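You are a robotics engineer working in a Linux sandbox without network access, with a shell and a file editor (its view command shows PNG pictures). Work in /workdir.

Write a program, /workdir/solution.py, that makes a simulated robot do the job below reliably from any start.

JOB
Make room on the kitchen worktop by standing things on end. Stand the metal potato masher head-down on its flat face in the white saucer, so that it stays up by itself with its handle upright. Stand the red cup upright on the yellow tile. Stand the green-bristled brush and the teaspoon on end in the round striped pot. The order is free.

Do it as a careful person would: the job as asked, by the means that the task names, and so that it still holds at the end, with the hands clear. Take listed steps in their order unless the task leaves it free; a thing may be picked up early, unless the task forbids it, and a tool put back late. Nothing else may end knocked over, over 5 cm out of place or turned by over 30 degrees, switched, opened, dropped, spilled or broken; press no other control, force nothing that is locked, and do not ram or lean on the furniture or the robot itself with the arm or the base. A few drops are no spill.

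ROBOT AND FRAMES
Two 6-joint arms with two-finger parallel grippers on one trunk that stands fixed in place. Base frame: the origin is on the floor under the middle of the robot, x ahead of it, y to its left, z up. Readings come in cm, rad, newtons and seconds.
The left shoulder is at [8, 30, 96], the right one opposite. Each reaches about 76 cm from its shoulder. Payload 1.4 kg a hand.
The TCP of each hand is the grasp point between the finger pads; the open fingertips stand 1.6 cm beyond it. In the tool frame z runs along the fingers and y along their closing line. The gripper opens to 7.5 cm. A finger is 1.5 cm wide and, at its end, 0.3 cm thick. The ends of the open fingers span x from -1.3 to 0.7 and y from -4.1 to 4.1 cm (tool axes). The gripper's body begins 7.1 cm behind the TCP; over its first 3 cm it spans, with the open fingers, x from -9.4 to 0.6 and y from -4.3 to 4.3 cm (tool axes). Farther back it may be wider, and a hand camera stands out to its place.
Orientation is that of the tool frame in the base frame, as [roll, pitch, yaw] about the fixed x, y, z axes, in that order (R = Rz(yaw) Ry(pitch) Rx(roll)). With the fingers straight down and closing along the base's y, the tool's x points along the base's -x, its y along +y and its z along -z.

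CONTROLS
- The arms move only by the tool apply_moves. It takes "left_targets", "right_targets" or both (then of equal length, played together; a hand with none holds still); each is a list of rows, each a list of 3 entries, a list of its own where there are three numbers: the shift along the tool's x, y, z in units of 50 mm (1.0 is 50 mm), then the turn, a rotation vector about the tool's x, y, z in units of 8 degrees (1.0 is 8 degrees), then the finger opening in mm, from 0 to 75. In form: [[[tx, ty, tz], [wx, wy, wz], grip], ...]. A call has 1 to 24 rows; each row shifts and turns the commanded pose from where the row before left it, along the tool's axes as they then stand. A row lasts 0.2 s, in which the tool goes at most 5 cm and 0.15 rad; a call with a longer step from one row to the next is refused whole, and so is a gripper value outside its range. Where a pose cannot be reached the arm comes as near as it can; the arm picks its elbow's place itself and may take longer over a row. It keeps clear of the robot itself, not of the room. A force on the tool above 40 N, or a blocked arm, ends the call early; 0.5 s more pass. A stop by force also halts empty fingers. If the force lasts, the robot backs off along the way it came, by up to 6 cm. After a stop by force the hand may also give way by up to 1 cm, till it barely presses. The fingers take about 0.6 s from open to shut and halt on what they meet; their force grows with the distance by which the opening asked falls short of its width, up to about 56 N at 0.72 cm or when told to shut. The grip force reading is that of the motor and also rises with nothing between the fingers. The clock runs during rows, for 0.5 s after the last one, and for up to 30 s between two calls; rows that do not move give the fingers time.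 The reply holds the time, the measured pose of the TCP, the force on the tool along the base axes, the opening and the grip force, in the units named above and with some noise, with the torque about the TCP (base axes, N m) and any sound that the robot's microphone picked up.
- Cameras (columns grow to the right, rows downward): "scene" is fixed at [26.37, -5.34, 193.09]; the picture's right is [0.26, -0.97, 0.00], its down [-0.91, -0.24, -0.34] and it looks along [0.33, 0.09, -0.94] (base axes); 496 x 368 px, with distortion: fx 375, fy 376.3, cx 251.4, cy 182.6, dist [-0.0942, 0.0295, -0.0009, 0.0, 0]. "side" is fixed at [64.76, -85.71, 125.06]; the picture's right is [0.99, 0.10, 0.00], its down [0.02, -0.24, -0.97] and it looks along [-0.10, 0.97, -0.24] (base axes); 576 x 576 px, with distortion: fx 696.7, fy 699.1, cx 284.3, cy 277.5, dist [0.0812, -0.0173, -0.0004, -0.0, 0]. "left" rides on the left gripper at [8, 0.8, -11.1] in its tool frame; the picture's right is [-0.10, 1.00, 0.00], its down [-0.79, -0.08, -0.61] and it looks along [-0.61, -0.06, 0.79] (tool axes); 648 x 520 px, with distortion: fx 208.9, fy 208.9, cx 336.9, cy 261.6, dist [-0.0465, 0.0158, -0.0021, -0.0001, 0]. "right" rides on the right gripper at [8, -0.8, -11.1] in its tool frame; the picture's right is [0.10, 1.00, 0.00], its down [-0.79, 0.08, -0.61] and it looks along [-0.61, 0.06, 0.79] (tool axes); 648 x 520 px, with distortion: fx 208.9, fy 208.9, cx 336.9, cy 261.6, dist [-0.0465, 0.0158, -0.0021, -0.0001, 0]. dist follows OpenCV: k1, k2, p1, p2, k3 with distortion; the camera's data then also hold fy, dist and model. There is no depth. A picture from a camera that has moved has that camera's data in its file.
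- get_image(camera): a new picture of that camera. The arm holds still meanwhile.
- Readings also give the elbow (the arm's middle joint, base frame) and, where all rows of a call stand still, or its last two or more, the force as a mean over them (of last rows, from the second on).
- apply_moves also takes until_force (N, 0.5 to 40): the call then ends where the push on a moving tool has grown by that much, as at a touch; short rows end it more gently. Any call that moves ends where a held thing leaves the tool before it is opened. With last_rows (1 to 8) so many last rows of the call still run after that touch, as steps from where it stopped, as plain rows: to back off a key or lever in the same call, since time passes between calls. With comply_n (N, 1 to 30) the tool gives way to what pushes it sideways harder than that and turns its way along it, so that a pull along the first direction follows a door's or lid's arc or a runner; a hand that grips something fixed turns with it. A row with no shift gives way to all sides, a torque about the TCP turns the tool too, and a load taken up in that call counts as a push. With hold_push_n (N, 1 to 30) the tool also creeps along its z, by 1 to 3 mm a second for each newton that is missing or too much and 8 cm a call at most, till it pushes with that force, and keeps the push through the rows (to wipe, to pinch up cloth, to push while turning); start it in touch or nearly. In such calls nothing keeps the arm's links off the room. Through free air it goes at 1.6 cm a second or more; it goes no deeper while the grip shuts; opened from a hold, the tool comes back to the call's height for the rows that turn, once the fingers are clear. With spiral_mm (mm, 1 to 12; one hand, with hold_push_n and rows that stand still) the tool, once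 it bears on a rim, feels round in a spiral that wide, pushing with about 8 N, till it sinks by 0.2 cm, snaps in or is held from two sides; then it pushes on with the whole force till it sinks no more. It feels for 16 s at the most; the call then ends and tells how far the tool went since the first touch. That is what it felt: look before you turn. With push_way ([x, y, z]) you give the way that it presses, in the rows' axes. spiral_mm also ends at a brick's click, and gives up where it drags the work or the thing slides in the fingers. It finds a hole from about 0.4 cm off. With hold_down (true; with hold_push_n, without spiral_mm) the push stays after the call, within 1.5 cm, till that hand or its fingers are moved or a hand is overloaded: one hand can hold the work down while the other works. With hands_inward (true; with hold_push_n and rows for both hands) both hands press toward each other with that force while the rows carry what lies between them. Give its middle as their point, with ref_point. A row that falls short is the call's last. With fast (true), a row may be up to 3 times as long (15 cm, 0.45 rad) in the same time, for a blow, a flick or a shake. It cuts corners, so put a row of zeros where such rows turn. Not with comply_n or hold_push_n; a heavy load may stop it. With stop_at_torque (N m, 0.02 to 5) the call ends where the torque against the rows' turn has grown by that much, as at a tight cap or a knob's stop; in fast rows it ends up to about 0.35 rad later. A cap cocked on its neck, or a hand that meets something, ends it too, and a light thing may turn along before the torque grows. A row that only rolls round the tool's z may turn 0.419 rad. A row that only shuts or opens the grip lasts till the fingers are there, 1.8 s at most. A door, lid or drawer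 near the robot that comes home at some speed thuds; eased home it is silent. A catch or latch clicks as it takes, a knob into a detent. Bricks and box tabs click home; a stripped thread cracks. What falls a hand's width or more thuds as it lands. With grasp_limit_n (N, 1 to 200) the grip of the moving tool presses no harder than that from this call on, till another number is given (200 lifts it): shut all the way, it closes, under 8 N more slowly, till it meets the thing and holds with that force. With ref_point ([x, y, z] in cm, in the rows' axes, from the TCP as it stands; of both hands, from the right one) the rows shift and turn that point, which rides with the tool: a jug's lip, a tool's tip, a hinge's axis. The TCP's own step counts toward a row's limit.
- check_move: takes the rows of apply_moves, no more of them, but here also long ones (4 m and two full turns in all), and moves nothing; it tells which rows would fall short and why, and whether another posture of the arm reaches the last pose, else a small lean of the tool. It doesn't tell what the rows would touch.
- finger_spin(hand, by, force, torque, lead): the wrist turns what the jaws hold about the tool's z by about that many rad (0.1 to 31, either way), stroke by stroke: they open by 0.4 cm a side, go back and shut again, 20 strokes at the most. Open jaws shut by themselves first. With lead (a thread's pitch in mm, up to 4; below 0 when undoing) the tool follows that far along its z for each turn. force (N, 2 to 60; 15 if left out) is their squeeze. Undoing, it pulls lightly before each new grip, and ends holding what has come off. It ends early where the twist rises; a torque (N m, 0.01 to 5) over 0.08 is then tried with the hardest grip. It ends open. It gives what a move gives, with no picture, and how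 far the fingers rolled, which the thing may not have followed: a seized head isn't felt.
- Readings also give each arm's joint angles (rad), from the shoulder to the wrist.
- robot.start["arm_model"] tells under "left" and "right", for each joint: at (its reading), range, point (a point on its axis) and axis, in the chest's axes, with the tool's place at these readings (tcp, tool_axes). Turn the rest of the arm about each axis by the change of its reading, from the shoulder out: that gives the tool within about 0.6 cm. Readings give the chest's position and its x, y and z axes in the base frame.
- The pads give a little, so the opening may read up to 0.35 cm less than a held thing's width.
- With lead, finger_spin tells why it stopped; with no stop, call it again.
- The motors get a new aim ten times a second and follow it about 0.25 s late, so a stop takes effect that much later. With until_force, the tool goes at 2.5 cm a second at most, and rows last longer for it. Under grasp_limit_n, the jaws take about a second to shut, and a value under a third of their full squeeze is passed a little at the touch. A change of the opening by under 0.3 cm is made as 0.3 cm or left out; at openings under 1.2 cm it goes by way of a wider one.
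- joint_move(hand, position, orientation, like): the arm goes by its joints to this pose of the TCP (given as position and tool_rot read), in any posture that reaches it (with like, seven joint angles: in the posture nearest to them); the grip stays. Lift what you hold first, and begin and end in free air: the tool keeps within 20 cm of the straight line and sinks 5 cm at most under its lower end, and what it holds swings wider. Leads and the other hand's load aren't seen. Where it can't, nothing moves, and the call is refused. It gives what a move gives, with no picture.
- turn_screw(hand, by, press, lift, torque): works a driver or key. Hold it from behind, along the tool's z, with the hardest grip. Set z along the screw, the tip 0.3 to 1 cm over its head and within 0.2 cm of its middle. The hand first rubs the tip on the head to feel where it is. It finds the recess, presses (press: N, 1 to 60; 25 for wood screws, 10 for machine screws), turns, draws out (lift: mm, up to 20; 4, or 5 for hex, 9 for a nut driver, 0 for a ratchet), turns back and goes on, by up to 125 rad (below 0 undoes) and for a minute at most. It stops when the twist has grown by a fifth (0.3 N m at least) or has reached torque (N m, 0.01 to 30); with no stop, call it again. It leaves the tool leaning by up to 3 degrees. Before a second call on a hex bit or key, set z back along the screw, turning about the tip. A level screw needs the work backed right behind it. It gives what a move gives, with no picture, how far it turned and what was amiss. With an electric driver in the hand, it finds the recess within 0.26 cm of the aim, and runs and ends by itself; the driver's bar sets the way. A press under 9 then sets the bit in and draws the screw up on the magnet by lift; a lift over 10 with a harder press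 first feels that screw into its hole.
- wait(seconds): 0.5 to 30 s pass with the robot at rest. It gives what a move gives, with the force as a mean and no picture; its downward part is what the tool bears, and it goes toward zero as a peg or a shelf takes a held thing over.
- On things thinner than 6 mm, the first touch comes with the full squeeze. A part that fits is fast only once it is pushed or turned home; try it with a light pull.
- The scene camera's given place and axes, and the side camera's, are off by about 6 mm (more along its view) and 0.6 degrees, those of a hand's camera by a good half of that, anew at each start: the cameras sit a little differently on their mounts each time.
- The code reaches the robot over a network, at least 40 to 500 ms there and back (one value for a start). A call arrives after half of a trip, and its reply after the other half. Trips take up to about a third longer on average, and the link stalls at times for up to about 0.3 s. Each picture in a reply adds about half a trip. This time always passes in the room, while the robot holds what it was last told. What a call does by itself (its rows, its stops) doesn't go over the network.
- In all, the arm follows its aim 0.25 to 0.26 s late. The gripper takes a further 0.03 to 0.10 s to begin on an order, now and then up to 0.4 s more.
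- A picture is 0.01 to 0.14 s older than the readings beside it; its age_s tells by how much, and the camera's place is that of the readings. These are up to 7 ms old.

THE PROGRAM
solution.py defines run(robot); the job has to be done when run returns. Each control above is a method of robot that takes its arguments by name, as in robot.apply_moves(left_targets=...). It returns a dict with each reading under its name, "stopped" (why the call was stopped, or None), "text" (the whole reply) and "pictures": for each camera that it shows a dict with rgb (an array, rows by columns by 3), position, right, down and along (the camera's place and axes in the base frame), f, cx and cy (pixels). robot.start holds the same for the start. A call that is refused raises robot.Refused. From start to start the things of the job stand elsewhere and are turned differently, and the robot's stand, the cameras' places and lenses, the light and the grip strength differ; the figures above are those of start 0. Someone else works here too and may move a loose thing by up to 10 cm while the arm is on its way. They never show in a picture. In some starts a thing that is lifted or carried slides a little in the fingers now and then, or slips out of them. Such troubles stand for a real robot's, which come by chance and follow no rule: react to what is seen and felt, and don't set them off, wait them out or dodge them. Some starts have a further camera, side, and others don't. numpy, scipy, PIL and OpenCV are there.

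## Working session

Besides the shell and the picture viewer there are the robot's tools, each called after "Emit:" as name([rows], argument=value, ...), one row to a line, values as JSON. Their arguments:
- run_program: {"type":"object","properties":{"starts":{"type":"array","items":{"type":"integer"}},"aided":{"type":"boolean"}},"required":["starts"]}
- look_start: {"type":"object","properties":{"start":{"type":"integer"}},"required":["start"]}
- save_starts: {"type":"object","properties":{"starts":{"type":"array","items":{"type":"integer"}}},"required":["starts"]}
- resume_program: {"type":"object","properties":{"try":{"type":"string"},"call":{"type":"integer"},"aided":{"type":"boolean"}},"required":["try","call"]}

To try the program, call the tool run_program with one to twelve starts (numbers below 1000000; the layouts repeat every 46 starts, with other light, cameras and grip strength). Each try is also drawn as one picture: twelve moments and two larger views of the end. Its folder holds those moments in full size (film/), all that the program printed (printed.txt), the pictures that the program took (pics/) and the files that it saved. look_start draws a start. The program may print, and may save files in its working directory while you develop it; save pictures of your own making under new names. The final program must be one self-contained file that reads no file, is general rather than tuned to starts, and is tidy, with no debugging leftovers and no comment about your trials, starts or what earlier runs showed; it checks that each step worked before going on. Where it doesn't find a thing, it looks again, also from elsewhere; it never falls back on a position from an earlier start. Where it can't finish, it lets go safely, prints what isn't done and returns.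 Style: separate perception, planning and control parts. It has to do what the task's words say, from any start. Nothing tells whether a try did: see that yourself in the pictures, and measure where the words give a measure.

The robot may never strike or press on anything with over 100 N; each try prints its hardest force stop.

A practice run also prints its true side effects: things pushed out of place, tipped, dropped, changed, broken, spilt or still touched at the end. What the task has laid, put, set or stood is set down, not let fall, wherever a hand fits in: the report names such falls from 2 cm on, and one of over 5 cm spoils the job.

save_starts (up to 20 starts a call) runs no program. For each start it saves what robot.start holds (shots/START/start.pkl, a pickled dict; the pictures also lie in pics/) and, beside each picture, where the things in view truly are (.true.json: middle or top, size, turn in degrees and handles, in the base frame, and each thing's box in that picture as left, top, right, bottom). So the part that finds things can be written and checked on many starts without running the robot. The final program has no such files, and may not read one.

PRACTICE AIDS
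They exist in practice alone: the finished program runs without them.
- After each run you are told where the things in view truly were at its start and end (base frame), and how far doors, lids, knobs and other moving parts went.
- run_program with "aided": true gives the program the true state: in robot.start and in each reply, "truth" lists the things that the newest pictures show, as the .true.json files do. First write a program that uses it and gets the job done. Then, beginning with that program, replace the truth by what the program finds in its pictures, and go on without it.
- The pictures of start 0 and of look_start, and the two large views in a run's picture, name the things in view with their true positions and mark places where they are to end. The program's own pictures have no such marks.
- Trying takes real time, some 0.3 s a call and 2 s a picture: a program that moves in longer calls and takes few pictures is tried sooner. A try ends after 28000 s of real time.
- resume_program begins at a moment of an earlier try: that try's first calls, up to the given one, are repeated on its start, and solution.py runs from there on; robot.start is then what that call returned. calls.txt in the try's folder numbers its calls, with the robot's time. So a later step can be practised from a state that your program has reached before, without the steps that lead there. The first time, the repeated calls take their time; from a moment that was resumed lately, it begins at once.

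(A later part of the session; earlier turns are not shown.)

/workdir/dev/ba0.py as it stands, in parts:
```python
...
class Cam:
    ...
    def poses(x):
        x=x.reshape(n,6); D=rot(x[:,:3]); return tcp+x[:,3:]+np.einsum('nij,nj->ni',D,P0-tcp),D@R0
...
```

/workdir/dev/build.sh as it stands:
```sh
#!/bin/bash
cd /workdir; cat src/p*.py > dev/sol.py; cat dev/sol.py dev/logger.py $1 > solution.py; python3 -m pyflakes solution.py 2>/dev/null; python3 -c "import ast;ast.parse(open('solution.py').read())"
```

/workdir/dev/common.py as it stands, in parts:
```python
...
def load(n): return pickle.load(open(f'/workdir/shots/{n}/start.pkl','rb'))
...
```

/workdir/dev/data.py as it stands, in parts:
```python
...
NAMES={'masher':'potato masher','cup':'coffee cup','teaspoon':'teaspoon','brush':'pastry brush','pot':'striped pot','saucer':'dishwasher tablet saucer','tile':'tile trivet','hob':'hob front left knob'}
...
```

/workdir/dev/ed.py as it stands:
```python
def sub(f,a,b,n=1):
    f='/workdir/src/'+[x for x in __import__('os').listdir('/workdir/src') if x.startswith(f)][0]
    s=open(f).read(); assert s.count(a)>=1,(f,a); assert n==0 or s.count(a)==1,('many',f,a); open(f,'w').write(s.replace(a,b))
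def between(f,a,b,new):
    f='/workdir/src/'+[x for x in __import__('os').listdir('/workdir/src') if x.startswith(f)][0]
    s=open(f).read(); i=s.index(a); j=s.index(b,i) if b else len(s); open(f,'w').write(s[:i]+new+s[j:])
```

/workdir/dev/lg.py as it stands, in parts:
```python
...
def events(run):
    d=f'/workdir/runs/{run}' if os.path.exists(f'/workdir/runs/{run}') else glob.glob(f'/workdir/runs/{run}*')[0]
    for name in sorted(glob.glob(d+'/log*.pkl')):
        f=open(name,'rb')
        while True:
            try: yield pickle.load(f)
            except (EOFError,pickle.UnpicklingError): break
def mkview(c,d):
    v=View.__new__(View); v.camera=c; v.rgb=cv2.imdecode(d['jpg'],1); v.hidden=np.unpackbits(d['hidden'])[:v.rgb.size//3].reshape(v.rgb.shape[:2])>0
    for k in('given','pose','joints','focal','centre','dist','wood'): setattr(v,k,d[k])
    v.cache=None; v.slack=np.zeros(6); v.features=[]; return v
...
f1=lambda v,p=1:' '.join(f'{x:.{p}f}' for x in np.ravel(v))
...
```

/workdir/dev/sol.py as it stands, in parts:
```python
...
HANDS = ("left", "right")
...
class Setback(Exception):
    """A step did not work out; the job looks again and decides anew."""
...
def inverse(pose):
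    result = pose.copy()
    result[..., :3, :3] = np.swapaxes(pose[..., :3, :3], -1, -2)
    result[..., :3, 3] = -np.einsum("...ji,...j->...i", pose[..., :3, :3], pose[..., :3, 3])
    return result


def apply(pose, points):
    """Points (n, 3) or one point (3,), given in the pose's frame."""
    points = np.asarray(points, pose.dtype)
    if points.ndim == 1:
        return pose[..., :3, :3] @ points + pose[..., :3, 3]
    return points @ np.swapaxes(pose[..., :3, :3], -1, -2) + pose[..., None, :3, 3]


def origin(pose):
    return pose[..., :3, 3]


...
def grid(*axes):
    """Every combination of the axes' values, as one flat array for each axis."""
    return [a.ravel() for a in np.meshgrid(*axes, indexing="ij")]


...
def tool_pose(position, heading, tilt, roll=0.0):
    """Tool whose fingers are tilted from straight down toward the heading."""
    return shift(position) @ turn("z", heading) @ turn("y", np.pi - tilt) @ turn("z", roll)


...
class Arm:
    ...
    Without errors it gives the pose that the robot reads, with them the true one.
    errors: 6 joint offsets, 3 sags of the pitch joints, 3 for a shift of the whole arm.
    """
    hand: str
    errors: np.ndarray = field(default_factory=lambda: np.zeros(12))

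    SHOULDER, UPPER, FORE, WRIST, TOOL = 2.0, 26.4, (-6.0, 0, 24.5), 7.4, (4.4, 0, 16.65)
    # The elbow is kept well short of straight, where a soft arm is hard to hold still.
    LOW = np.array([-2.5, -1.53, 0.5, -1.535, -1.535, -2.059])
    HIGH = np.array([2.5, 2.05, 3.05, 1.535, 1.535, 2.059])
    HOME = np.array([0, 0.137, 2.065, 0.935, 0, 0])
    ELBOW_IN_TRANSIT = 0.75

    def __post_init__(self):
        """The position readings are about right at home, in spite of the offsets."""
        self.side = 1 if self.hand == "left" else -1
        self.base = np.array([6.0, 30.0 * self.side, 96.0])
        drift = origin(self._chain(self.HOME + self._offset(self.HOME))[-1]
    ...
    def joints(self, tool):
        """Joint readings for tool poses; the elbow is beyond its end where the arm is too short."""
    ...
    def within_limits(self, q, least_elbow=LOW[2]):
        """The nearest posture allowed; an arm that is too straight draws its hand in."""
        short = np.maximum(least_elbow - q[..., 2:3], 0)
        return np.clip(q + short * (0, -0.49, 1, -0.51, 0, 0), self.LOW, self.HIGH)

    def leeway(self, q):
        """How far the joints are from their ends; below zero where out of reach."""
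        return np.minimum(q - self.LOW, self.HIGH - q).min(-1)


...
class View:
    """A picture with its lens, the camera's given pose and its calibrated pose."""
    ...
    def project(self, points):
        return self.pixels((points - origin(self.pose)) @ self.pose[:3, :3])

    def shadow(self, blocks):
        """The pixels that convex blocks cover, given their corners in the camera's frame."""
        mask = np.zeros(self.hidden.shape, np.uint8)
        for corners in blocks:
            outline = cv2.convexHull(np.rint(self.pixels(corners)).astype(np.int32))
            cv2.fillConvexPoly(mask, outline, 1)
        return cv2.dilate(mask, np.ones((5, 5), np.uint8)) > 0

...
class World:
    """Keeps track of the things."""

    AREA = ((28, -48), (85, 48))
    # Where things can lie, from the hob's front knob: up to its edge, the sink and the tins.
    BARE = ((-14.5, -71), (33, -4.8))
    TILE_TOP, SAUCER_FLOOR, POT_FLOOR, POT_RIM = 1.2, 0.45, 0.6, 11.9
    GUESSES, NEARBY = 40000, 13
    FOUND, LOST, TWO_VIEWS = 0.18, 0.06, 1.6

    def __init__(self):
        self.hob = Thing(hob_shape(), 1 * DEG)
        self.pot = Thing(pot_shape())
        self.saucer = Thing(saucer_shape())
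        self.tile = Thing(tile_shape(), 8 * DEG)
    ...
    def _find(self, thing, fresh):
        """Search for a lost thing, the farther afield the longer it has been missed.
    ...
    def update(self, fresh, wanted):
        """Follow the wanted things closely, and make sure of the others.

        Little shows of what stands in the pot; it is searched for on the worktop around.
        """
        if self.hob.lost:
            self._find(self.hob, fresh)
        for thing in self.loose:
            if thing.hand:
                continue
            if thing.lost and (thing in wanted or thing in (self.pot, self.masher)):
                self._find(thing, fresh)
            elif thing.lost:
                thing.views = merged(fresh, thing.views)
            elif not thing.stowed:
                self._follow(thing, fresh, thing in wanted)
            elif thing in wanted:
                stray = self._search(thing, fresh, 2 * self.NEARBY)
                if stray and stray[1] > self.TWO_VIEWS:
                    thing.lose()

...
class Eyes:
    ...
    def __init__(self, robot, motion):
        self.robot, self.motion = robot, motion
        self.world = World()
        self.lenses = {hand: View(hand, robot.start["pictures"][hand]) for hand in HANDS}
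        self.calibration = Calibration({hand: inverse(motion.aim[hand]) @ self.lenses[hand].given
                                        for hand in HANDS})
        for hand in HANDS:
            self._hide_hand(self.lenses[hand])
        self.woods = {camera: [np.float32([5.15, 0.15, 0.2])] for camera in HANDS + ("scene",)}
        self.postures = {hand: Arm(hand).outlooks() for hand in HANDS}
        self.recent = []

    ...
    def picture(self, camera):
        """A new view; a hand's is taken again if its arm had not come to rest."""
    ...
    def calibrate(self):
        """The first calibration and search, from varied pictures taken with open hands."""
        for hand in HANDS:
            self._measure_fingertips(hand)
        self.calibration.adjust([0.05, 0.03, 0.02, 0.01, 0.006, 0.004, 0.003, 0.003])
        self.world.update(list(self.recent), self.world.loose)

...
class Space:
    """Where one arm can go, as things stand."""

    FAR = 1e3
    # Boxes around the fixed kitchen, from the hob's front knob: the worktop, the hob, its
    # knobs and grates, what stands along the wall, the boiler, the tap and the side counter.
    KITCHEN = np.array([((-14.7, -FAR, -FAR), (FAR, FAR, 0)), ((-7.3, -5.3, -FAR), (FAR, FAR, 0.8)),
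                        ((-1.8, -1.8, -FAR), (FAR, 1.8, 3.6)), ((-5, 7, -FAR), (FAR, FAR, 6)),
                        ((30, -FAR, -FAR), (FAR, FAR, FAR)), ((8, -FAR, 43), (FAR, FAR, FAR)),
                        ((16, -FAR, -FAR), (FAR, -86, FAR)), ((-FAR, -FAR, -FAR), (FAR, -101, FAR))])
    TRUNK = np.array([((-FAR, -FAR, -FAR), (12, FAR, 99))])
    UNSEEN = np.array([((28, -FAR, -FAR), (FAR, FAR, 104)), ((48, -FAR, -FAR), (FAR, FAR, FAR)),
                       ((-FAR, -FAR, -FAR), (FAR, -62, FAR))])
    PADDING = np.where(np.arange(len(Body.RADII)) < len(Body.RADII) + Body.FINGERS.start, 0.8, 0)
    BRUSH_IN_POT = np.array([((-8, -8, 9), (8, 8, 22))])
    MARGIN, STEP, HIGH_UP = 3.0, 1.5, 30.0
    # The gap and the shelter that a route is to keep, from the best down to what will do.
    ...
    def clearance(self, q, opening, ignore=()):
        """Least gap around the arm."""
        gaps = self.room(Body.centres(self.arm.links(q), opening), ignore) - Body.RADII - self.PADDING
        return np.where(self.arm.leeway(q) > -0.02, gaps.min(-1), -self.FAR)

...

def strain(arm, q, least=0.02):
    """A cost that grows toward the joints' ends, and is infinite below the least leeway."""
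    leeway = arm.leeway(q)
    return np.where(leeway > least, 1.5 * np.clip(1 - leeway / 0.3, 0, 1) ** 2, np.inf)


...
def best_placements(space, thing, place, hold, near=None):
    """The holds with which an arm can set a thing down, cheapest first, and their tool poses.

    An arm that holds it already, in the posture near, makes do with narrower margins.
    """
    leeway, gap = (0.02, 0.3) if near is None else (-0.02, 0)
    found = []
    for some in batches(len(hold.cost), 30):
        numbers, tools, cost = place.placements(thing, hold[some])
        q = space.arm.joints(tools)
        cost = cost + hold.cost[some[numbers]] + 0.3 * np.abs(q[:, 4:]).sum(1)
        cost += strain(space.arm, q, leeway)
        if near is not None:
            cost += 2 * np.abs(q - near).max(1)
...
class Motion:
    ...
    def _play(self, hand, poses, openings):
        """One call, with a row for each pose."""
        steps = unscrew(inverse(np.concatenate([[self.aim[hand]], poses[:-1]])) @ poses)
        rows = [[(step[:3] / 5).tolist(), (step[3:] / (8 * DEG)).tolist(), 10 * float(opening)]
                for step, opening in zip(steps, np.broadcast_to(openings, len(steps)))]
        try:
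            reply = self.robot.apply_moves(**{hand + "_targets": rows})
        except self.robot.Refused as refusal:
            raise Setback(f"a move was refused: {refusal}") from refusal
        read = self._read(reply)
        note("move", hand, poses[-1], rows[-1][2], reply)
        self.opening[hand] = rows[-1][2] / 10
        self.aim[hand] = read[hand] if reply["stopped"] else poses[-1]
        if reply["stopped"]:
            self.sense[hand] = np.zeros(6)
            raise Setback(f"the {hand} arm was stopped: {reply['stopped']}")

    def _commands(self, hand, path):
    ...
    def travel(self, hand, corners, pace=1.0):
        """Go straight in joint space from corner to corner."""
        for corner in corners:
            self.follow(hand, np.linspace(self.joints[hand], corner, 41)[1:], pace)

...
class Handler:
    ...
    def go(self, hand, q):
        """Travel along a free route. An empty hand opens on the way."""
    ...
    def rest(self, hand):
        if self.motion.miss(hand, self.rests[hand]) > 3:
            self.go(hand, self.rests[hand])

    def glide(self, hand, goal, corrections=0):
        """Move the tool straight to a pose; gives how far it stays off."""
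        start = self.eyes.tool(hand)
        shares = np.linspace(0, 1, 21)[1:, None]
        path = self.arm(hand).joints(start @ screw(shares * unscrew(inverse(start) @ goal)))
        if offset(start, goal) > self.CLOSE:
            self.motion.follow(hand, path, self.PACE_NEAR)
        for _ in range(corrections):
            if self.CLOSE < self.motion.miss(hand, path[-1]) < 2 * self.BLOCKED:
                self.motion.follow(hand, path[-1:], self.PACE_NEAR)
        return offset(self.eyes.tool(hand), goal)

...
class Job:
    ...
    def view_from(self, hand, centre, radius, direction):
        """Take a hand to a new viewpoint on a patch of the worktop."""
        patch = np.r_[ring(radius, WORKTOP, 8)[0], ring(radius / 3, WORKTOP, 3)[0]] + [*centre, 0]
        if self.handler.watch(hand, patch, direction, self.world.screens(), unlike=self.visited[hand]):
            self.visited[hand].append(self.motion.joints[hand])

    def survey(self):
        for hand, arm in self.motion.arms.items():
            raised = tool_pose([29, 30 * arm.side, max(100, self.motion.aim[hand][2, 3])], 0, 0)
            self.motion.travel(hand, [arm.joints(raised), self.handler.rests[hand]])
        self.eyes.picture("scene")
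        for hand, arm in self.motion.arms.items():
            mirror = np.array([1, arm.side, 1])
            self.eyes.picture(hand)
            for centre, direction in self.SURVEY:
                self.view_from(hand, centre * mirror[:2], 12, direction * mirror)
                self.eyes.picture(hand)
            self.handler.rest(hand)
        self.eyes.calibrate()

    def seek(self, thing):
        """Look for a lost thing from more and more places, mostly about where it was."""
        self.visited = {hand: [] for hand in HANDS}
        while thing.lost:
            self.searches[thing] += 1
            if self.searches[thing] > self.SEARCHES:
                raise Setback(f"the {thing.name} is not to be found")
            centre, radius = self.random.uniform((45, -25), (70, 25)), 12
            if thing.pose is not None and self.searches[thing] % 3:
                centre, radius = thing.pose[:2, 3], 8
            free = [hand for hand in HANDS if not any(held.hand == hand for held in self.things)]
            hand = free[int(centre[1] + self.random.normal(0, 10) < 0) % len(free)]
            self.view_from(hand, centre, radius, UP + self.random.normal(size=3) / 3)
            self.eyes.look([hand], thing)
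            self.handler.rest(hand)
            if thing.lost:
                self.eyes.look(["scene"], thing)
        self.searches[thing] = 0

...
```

```bash
cd /workdir/dev; export OMP_NUM_THREADS=1 OPENBLAS_NUM_THREADS=1; cat sv.py; python3 sv.py 016_start279 cup 0 40 41 73 74 76 78 80; sed -n 1,124p ../src/p3*.py | sed -n '/COLOURS/,/^$/p;/def balance/,$p'
```

```text
"""sv.py run thing pic numbers: crops around the true pose"""
from lg import *
run,name=sys.argv[1:3]; want=[int(x) for x in sys.argv[3:]]; n=-1; T={}; ims=[]
for kind,cpu,a in events(run):
    if kind=='picture':
        n+=1
        for e in a[2] or []:
            if 'centre' in e: T[e['name']]=e
        if n in want:
            v=mkview(a[0],a[1]); e=T[NAMES[name]]; P=tpose(name,e); sh=SH[name]
            uv=v.project(apply(P,sh.hull)); lo,hi=uv.min(0),uv.max(0); s=330/max((hi-lo).max()*1.5,20); m=(lo+hi)/2
            im=cv2.warpAffine(v.rgb,np.array([[s,0,165-s*m[0]],[0,s,165-s*m[1]]],float),(330,330),flags=cv2.INTER_CUBIC)
            if a[0] in HANDS: im=np.ascontiguousarray(im[::-1,::-1])
            cv2.putText(im,f'{n} {a[0]} tilt {e.get("tilt",0)}',(4,16),0,.5,(0,255,255)); ims.append(np.vstack([im,draw(v,sh,P,330,1.5)]))
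print(e); cv2.imwrite('../view/a.png',np.hstack(ims)[...,::-1])
{'name': 'magnet', 'centre': [60.7, -19.8, 157.6], 'size': [3.0, 2.5, 0.6], 'yaw': -90.0, 'tilt': 90, 'foot_top_z': [156.4, 158.9]}
    COLOURS = {"wood": ((-0.5, -0.08, -0.1), (0.4, 0.13, 0.22)),
               "white": ((-0.6, -0.3, -0.5), (9, -0.05, -0.07)),
               "pale": ((-1.2, -0.3, -0.5), (9, 0.05, 0.05)),
               "steel": ((-9, -0.25, -0.4), (-0.2, 0.13, 0.25)),
               "dark": ((-9, -0.3, -0.6), (-0.5, 0.2, 0.3)),
               "red": ((-9, 0.25, -9), (9, 9, 9)),
               "yellow": ((-0.9, -0.25, 0.2), (9, 0.12, 9)),
               "green": ((-9, -9, -0.3), (9, -0.23, 9))}
    SOFTNESS = np.array([0.3, 0.06, 0.08], np.float32)

    def balance(self, otherwise):
        """Take the tone of the worktop's wood from this picture, if it shows enough of it."""
        x, y = grid(np.arange(38, 80.0), np.arange(-30, 30.0))
        tones = sample(self.tones(), self.project(np.c_[x, y, np.full(len(x), WORKTOP)]))
        tones = tones[np.isfinite(tones[:, 0])]
        woody = tones[(np.abs(tones[:, 1:] - otherwise[1:]) < (0.13, 0.22)).all(1)]
        self.wood = np.median(woody, 0) if len(woody) > 150 else otherwise

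    def colour(self, name, uv):
        """How well pixels have a colour, from 0 to 1."""
        tones = sample(self.tones(), uv)
        low, high = np.float32(self.COLOURS[name]) + self.wood
        low, high = np.float32(self.COLOURS[name]) + self.wood
        inside = np.minimum(tones - low, high - tones) / self.SOFTNESS
        inside = np.minimum(tones - low, high - tones) / self.SOFTNESS
        return np.clip(np.minimum.reduce([inside[..., n] for n in range(3)]) + 0.5, 0, 1)
        return np.clip(np.minimum.reduce([inside[..., n] for n in range(3)]) + 0.5, 0, 1)


    def like(self, other):
        return self.camera == other.camera and offset(self.pose, other.pose, 20) < 7


def merged(fresh, older):
    """Fresh views with the newest of those older ones that are unlike them."""
    return fresh + [old for old in older if not any(old.like(view) for view in fresh)][:12]
```

View /workdir/view/a.png

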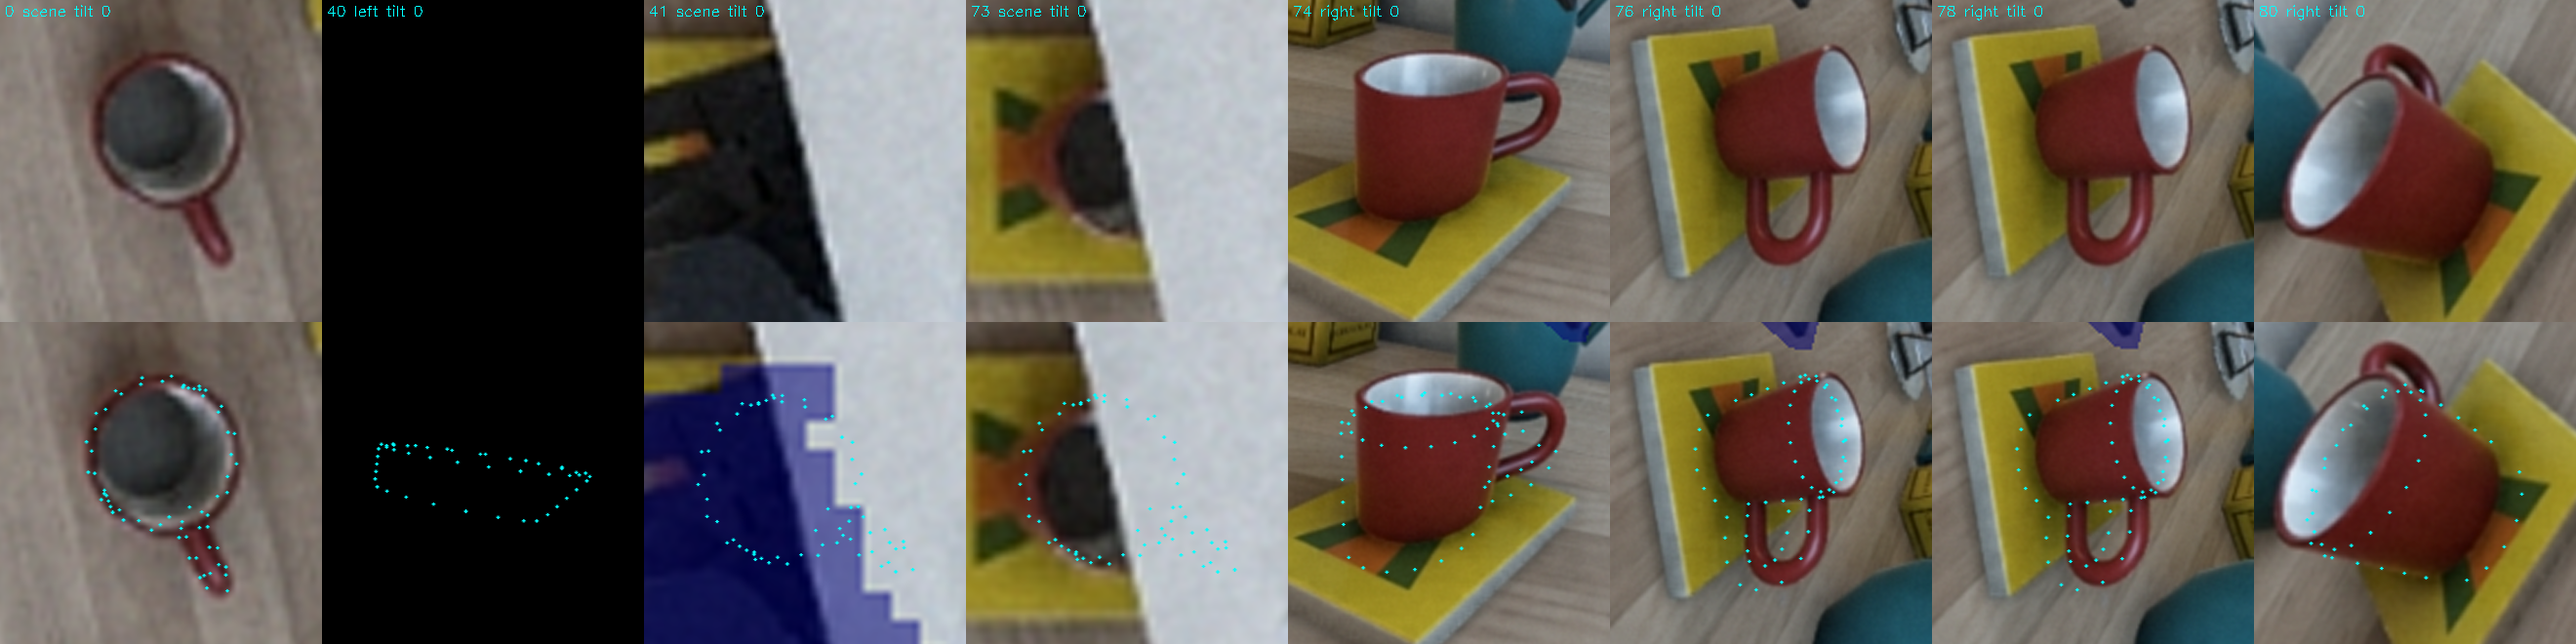

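```bash
cd /workdir/dev; export OMP_NUM_THREADS=1 OPENBLAS_NUM_THREADS=1; python3 - <<'E'
from lg import *
n=-1
for kind,cpu,a in events('016_start279'):
    if kind=='picture':
        n+=1
        if n==73: v=mkview(a[0],a[1]); print(f1(origin(v.pose))); im=v.rgb.copy()
ims=[im]
P=[]
for n in range(60):
    s=pickle.load(open(f'../shots/{n}/start.pkl','rb')); p=s['pictures']['scene']; P.append(p['position'])
P=np.array(P); print(P.min(0),P.max(0)); o=np.argsort(-P[:,0])[:5]; print(o,P[o])
for n in o[:3]: ims.append(pickle.load(open(f'../shots/{n}/start.pkl','rb'))['pictures']['scene']['rgb'])
cv2.imwrite('../view/a.png',np.vstack([np.hstack(ims[:2]),np.hstack(ims[2:])])[...,::-1])
E
sed -n 1,82p ../src/p3*.py
```

```text
43.1 -5.8 195.8
[  8.21 -34.23 189.61] [ 47.92  29.02 231.12]
[28 50  8 18 53] [[ 47.92   8.93 197.14]
 [ 47.53  11.34 196.5 ]
 [ 46.54  -5.94 195.5 ]
 [ 45.53  29.02 190.65]
 [ 44.71 -19.02 193.86]]
# ======================================================================
# Perception: pictures and the cameras' calibration
# ======================================================================

def sample(image, uv):
    """Values of a float image at an array of pixels; nan off the picture."""
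    flat = uv.reshape(-1, 2)
    padded = np.concatenate([flat, np.zeros((1024 - len(flat) % 1024, 2), np.float32)])
    values = cv2.remap(image, padded.reshape(-1, 1024, 2), None, cv2.INTER_LINEAR,
                       borderValue=(np.nan,) * 4)
    values = values.reshape((-1,) + image.shape[2:])
    return values[:len(flat)].reshape(uv.shape[:-1] + image.shape[2:])


def overlaps(rays, centres, radii):
    """Whether unit rays from the origin meet any of some balls."""
    least = np.sqrt(np.maximum(np.sum(centres ** 2, -1) - radii ** 2, 0))
    return (rays @ np.swapaxes(centres, -1, -2) > least[..., None, :]).any(-1)


def in_sight(points, centre, radius):
    """Whether a ball leaves points in sight from the origin."""
    length = np.einsum("...i,...i", points, points)
    ahead = np.einsum("...i,...i", points, centre)
    share = np.clip(ahead / length, 0, 1)
    return np.sum(centre ** 2, -1) - share * (2 * ahead - share * length) > radius ** 2


class View:
    """A picture with its lens, the camera's given pose and its calibrated pose."""

    # Lowest and highest lightness, redness and yellowness, as logarithms against the wood.
    COLOURS = {"wood": ((-0.5, -0.08, -0.1), (0.4, 0.13, 0.22)),
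               "white": ((-0.6, -0.3, -0.5), (9, -0.05, -0.07)),
               "pale": ((-1.2, -0.3, -0.5), (9, 0.05, 0.05)),
               "steel": ((-9, -0.25, -0.4), (-0.2, 0.13, 0.25)),
               "dark": ((-9, -0.3, -0.6), (-0.5, 0.2, 0.3)),
               "red": ((-9, 0.25, -9), (9, 9, 9)),
               "yellow": ((-0.9, -0.25, 0.2), (9, 0.12, 9)),
               "green": ((-9, -9, -0.3), (9, -0.23, 9))}
    SOFTNESS = np.array([0.3, 0.06, 0.08], np.float32)

    def __init__(self, camera, picture):
        self.camera = camera
        self.rgb = np.ascontiguousarray(picture["rgb"][..., :3], np.uint8)
        self.focal = (picture["f"], picture.get("fy", picture["f"]))
        self.centre = (picture["cx"], picture["cy"])
        self.dist = [float(d) for d in picture.get("dist", np.zeros(5))]
        u, _, vt = np.linalg.svd(np.array([picture[k] for k in ("right", "down", "along")]).T)
        self.given = shift(picture["position"])
        self.given[:3, :3] = u @ vt
        self.pose = self.given
        self.joints = None
        self.slack = np.zeros(6)
        self.hidden = np.zeros(self.rgb.shape[:2], bool)
        self.features = []
        self.wood = np.zeros(3, np.float32)
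        self.cache = None

    def pixels(self, local):
        """Pixels of points in the camera's frame; those behind it fall off the picture."""
        depth = np.maximum(local[..., 2], 1e-3)
        x, y = local[..., 0] / depth, local[..., 1] / depth
        r = np.minimum(x * x + y * y, 6)
        k1, k2, p1, p2 = self.dist[:4]
        gain = 1 + r * (k1 + k2 * r) + 2 * (p1 * y + p2 * x)
        uv = np.stack([(x * gain + p2 * r) * self.focal[0] + self.centre[0],
                       (y * gain + p1 * r) * self.focal[1] + self.centre[1]], -1)
        return np.clip(uv, -3000, 3000).astype(np.float32)

    def project(self, points):
        return self.pixels((points - origin(self.pose)) @ self.pose[:3, :3])

    def shadow(self, blocks):
        """The pixels that convex blocks cover, given their corners in the camera's frame."""
        mask = np.zeros(self.hidden.shape, np.uint8)
        for corners in blocks:
            outline = cv2.convexHull(np.rint(self.pixels(corners)).astype(np.int32))
            cv2.fillConvexPoly(mask, outline, 1)
        return cv2.dilate(mask, np.ones((5, 5), np.uint8)) > 0

    def hide_balls(self, centres, radii):
```

View /workdir/view/a.png

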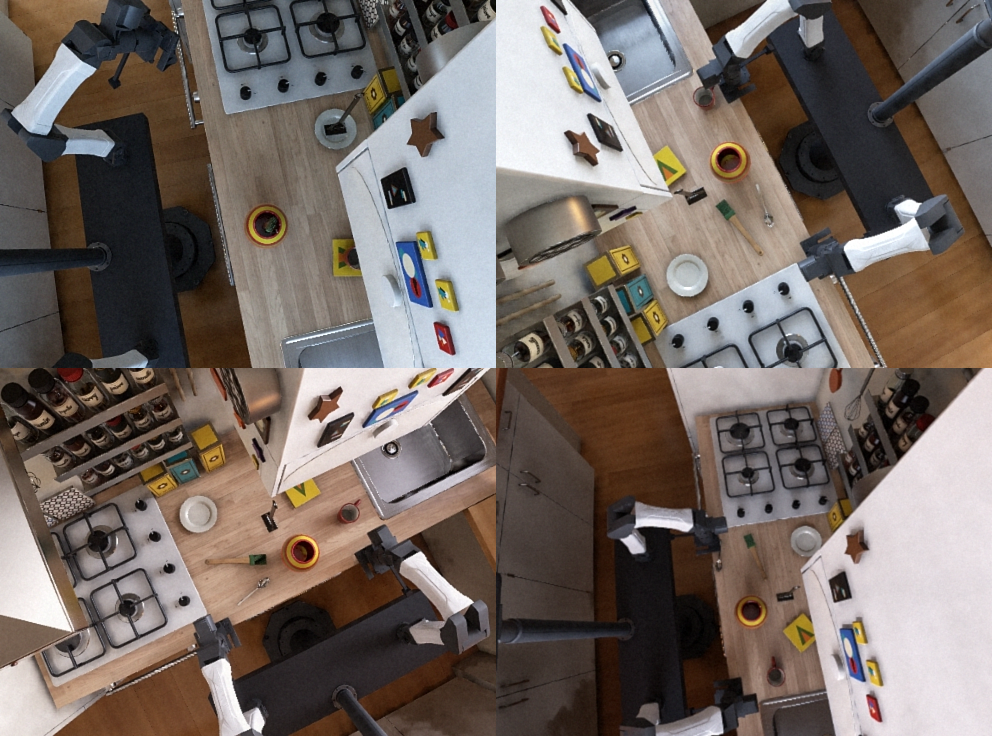

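```bash
cd /workdir/dev; export OMP_NUM_THREADS=1 OPENBLAS_NUM_THREADS=1; python3 - <<'E'
from lg import *
import json
ims=[]
for n in (28,50,8,18,53,0):
    s=pickle.load(open(f'../shots/{n}/start.pkl','rb')); v=View('scene',s['pictures']['scene'])
    T=json.load(open(f'../shots/{n}/pics/000_scene.true.json')); T=T if isinstance(T,list) else T.get('things',T)
    k=[t for t in T if t['name']==NAMES['hob']]; k=np.array([*k[0]['centre'][:2],91]) if k else None
    im=v.rgb.copy()
    if k is not None:
        C=np.array(list(itertools.product((10.5,45),(-85,-34),(39,85))))+k
        for a,b in itertools.combinations(C,2):
            if (a!=b).sum()==1:
                for p in v.project(np.linspace(a,b,30)): cv2.circle(im,tuple(int(x) for x in np.rint(p)),1,(0,255,255),-1)
    ims.append(im)
cv2.imwrite('../view/a.png',np.vstack([np.hstack(ims[:3]),np.hstack(ims[3:])])[...,::-1])
E
sed -n 82,98p ../src/p3*.py
```

```text
    def hide_balls(self, centres, radii):
        height, width = self.hidden.shape
        rows, columns = grid(np.arange(1.5, height, 4), np.arange(1.5, width, 4))
        plane = cv2.undistortPoints((np.c_[columns, rows][:, None] - self.centre) / self.focal,
                                    np.eye(3), np.array(self.dist))[:, 0]
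        covered = overlaps(unit(np.c_[plane, np.ones(len(plane))]),
                           apply(inverse(self.pose), centres), radii)
        coarse = covered.reshape(len(np.unique(rows)), -1).astype(np.uint8)
        self.hidden |= cv2.resize(coarse, (width, height), interpolation=cv2.INTER_NEAREST) > 0

    def tones(self):
        """Lightness, redness and yellowness; nan where the robot is in the way."""
        if self.cache is None:
            smooth = cv2.GaussianBlur(self.rgb.astype(np.float32), (0, 0), 0.7)
            mix = np.array([(1 / 3, 1 / 3, 1 / 3), (1, -1, 0), (0.5, 0.5, -1)], np.float32)
            self.cache = cv2.transform(cv2.log(smooth + 20), mix)
            self.cache[self.hidden] = np.nan
```

View /workdir/view/a.png

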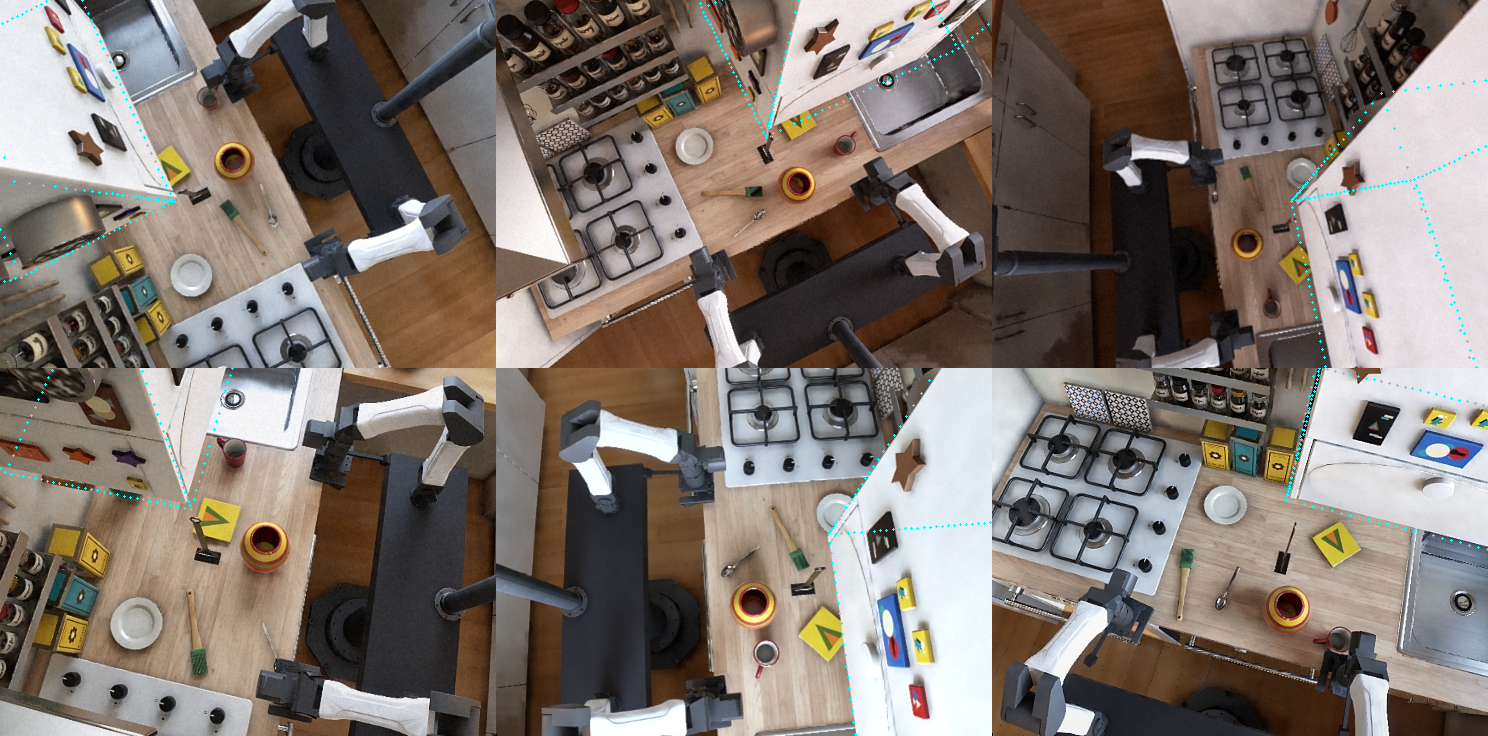

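```bash
cd /workdir/dev; export OMP_NUM_THREADS=1 OPENBLAS_NUM_THREADS=1; python3 - <<'E'
from ed import *
sub('p1','''    LOW = np.array([-2.5, -1.53, 0.5, -1.535, -1.535, -2.059])
    HIGH = np.array([2.5, 2.05, 3.05, 1.535, 1.535, 2.059])''','''    LOW = np.array([-2.5, -1.52, 0.5, -1.526, -1.526, -2.048])
    HIGH = np.array([2.5, 2.04, 3.04, 1.526, 1.526, 2.048])''')
sub('p7','def strain(arm, q, least=0.02):','def strain(arm, q, least=0.012):')
sub('p7','leeway, gap = (0.02, 0.3) if near is None else (-0.02, 0)','leeway, gap = (0.012, 0.3) if near is None else (-0.028, 0)')
sub('p7','self.arm.leeway(q) > -0.02,','self.arm.leeway(q) > -0.03,')
sub('p7','((8, -FAR, 43), (FAR, FAR, FAR))','((8, -FAR, 40), (FAR, FAR, FAR))')
sub('p3','''    def tones(self):''','''    def hide_block(self, corners):
        self.hidden |= self.shadow([apply(inverse(self.pose), corners)])
        self.cache = None

    def tones(self):''')
sub('p3','nan where the robot is in the way','nan where the view is blocked')
sub('p6','''    TILE_TOP, SAUCER''','''    # The wall boiler, which hides some of that from the fixed camera.
    BOILER = np.stack(grid((10.5, 45), np.linspace(-85, -34, 6), (39, 75)), 1)
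    TILE_TOP, SAUCER''')
sub('p6','''            self._find(self.hob, fresh)
''','''            self._find(self.hob, fresh)
        for view in fresh:
            if view.camera not in HANDS and self.hob.pose is not None:
                view.hide_block(self.BOILER + origin(self.hob.pose))
''')
sub('p8','''        self.aim[hand] = read[hand] if reply["stopped"] else poses[-1]
        if reply["stopped"]:
            self.sense[hand] = np.zeros(6)
            raise Setback(f"the {hand} arm was stopped: {reply['stopped']}")
''','''        stop = "a pose is out of reach" if "out of reach" in reply["text"] else reply["stopped"]
        self.aim[hand] = read[hand] if stop else poses[-1]
        if stop:
            self.sense[hand] = np.zeros(6)
            raise Setback(f"the {hand} arm was stopped: {stop}")
''')
between('p9','    def survey(self):','    def seek(','''    def survey(self):
        """Calibrate and find the things, from pictures taken all around."""
        for hand in HANDS:
            self.handler.unfold(hand)
        self.eyes.picture("scene")
        for hand, arm in self.motion.arms.items():
            mirror = np.array([1, arm.side, 1])
            self.eyes.picture(hand)
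            for centre, direction in self.SURVEY:
                self.view_from(hand, centre * mirror[:2], 12, direction * mirror)
                self.eyes.picture(hand)
            self.handler.clear_away(hand)
        self.eyes.calibrate()

''')
sub('p9','''        for hand in HANDS:
            with contextlib.suppress(Setback):
                self.handler.rest(hand)
''','''        for hand in HANDS:
            self.handler.clear_away(hand)
''')
sub('p8','''    def glide(self, hand, goal''','''    def clear_away(self, hand):
        """Take an arm to its rest, as far as it will go."""
        for _ in range(2):
            with contextlib.suppress(Setback):
                self.rest(hand)

    def unfold(self, hand):
        """Raise a hand from where it starts, in front of the worktop, and take it to its rest."""
        arm, height = self.motion.arms[hand], max(100, self.motion.aim[hand][2, 3])
        raised = arm.within_limits(arm.joints(tool_pose([29, 30 * arm.side, height], 0, 0)))
        with contextlib.suppress(Setback):
            self.motion.travel(hand, [raised, self.rests[hand]])
        self.clear_away(hand)

    def glide(self, hand, goal''')
E
bash build.sh; grep -n "stopped" fake.py | cut -c1-220; cat fk.sh mc.sh
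```

```text
39:        r={'stopped':stop,'time':s.t}
#!/bin/bash
export OMP_NUM_THREADS=1 OPENBLAS_NUM_THREADS=1
(python3 fake.py "range(0,23)" $1 > a.txt 2>&1 & python3 fake.py "range(23,46)" $1 > b.txt 2>&1; wait)
cat a.txt b.txt | sed -E 's/move ([0-9]+)s calls [0-9]+ pics [0-9]+ cpu ([0-9]+) gap/\1 c\2/; s/ mas:l1\.[0-9]//; s/ cup:r[01]\.[0-9]//; s/ OK//; s/tea:/t/g; s/bru:/b/g; s/@[0-9]+//' | cut -c1-200 | paste -sd'|' | fold -w 4000
#!/bin/bash
# mc.sh v0 v1 [trouble]: varied fake runs
export OMP_NUM_THREADS=1 OPENBLAS_NUM_THREADS=1; : > mc.txt
for v in $(seq $1 $2); do export VAR=$v; (python3 fake.py "range(0,23)" $3 > a.txt 2>&1 & python3 fake.py "range(23,46)" $3 > b.txt 2>&1; wait); cat a.txt b.txt | sed "s/^/v$v /" >> mc.txt; done
echo "ok $(grep -c ' OK ' mc.txt) fail $(grep -c FAIL mc.txt) noway $(grep -c 'no way to' mc.txt) cost>=10 $(grep -c -E ':[lr][0-9][0-9]' mc.txt) cost>=7 $(grep -c -E ':[lr]([0-9][0-9]|[789])' mc.txt) crash $(grep -c Traceback mc.txt)"
```

```bash
cd /workdir/dev; export OMP_NUM_THREADS=1 OPENBLAS_NUM_THREADS=1; sed -i "s/r={'stopped':stop,'time':s.t}/r={'stopped':stop,'time':s.t,'text':''}/" fake.py; bash fk.sh; bash mc.sh 1 1
```

```text
0 329 c8 -0.9r  tr8.4> tl2.9 bl6.6|1 301 c10 -0.1l  cup:l9.3 tl7.1 bl4.8|2 357 c8 1.1r  tl6.1> tr3.4 bl6.9> bl2.7|3 294 c6 0.1l  tl5.8 bl3.4|4 334 c6 0.6l  tl2.8 bl6.8> bl1.6|5 297 c4 -0.0l  tl4.3 bl3.0|6 329 c7 0.6l  tl2.3 bl8.9> bl2.7|7 300 c7 1.0r  tr8.8> tl3.1 bl4.7|8 285 c4 0.8l  tl3.3 bl2.3|9 271 c4 0.3l  tl4.1 bl4.1|10 278 c4 0.0l  tl4.9 bl1.9|11 333 c7 0.6l  tl8.6> tr3.1 bl3.9|12 297 c5 -0.2l  tl3.5 bl4.9|13 281 c4 0.6l  tl2.9 bl3.9|14 279 c6 0.3l  tl4.3 bl5.4|15 267 c4 0.3l  tl3.6 bl2.5|16 276 c4 0.6l  tl3.3 bl5.0|17 286 c4 0.5l  tl4.4 br2.5|18 282 c4 0.6l  tl4.5 bl3.9|19 298 c6 0.2r  tl5.0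 bl4.4|20 271 c4 -0.0l  tl3.3 bl4.1|21 321 c6 0.7r  tr8.3> tl2.6 bl3.7|22 315 c6 0.3l  tl4.9 bl9.4> bl2.8|MB 415|23 286 c6 0.3l  tl4.5 bl8.3|24 276 c4 0.7l  tl2.6 bl3.2|25 281 c5 -0.3l  tl2.7 bl5.7|26 274 c4 0.1l  tl3.2 bl4.8|27 274 c4 0.8r  tl2.8 bl1.7|28 335 c7 0.0r  tr8.2> tr2.3 bl3.7|29 276 c6 -0.2l  tl7.8 bl1.6|30 289 c6 -0.2l  tl5.5 bl4.1|31 274 c6 0.2l  tl2.3 bl6.7|32 266 c4 0.6l  tl2.6 bl3.1|33 393 c7 0.6l  tl3.4 bl5.6> bl2.1|34 290 c4 -0.2l  tl3.5 bl2.5|35 282 c6 0.5l  tl3.8 bl5.7|36 287 c4 -0.2r  tl2.5 bl2.3|37 286 c5 0.1l  tl3.5 bl1.7|38 278 c6 0.4l  tl4.8 bl6.7|39 282 c4 0.2l  tl3.8 bl4.6|40 284 c4 -0.5l  tl3.6 bl3.4|41 327 c7 -0.0l  tl3.4 bl5.6> bl1.6|42 285 c6 0.1l  tl6.1 bl3.6|43 282 c7 0.3l  tl5.4 bl5.3|44 317 c10 0.7r  cup:r6.2 tl3.6 bl7.4> bl2.6|45 299 c4 0.5l  tl2.8 bl4.1|MB 408
ok 46 fail 0 noway 0 cost>=10 3 cost>=7 15 crash 0
```

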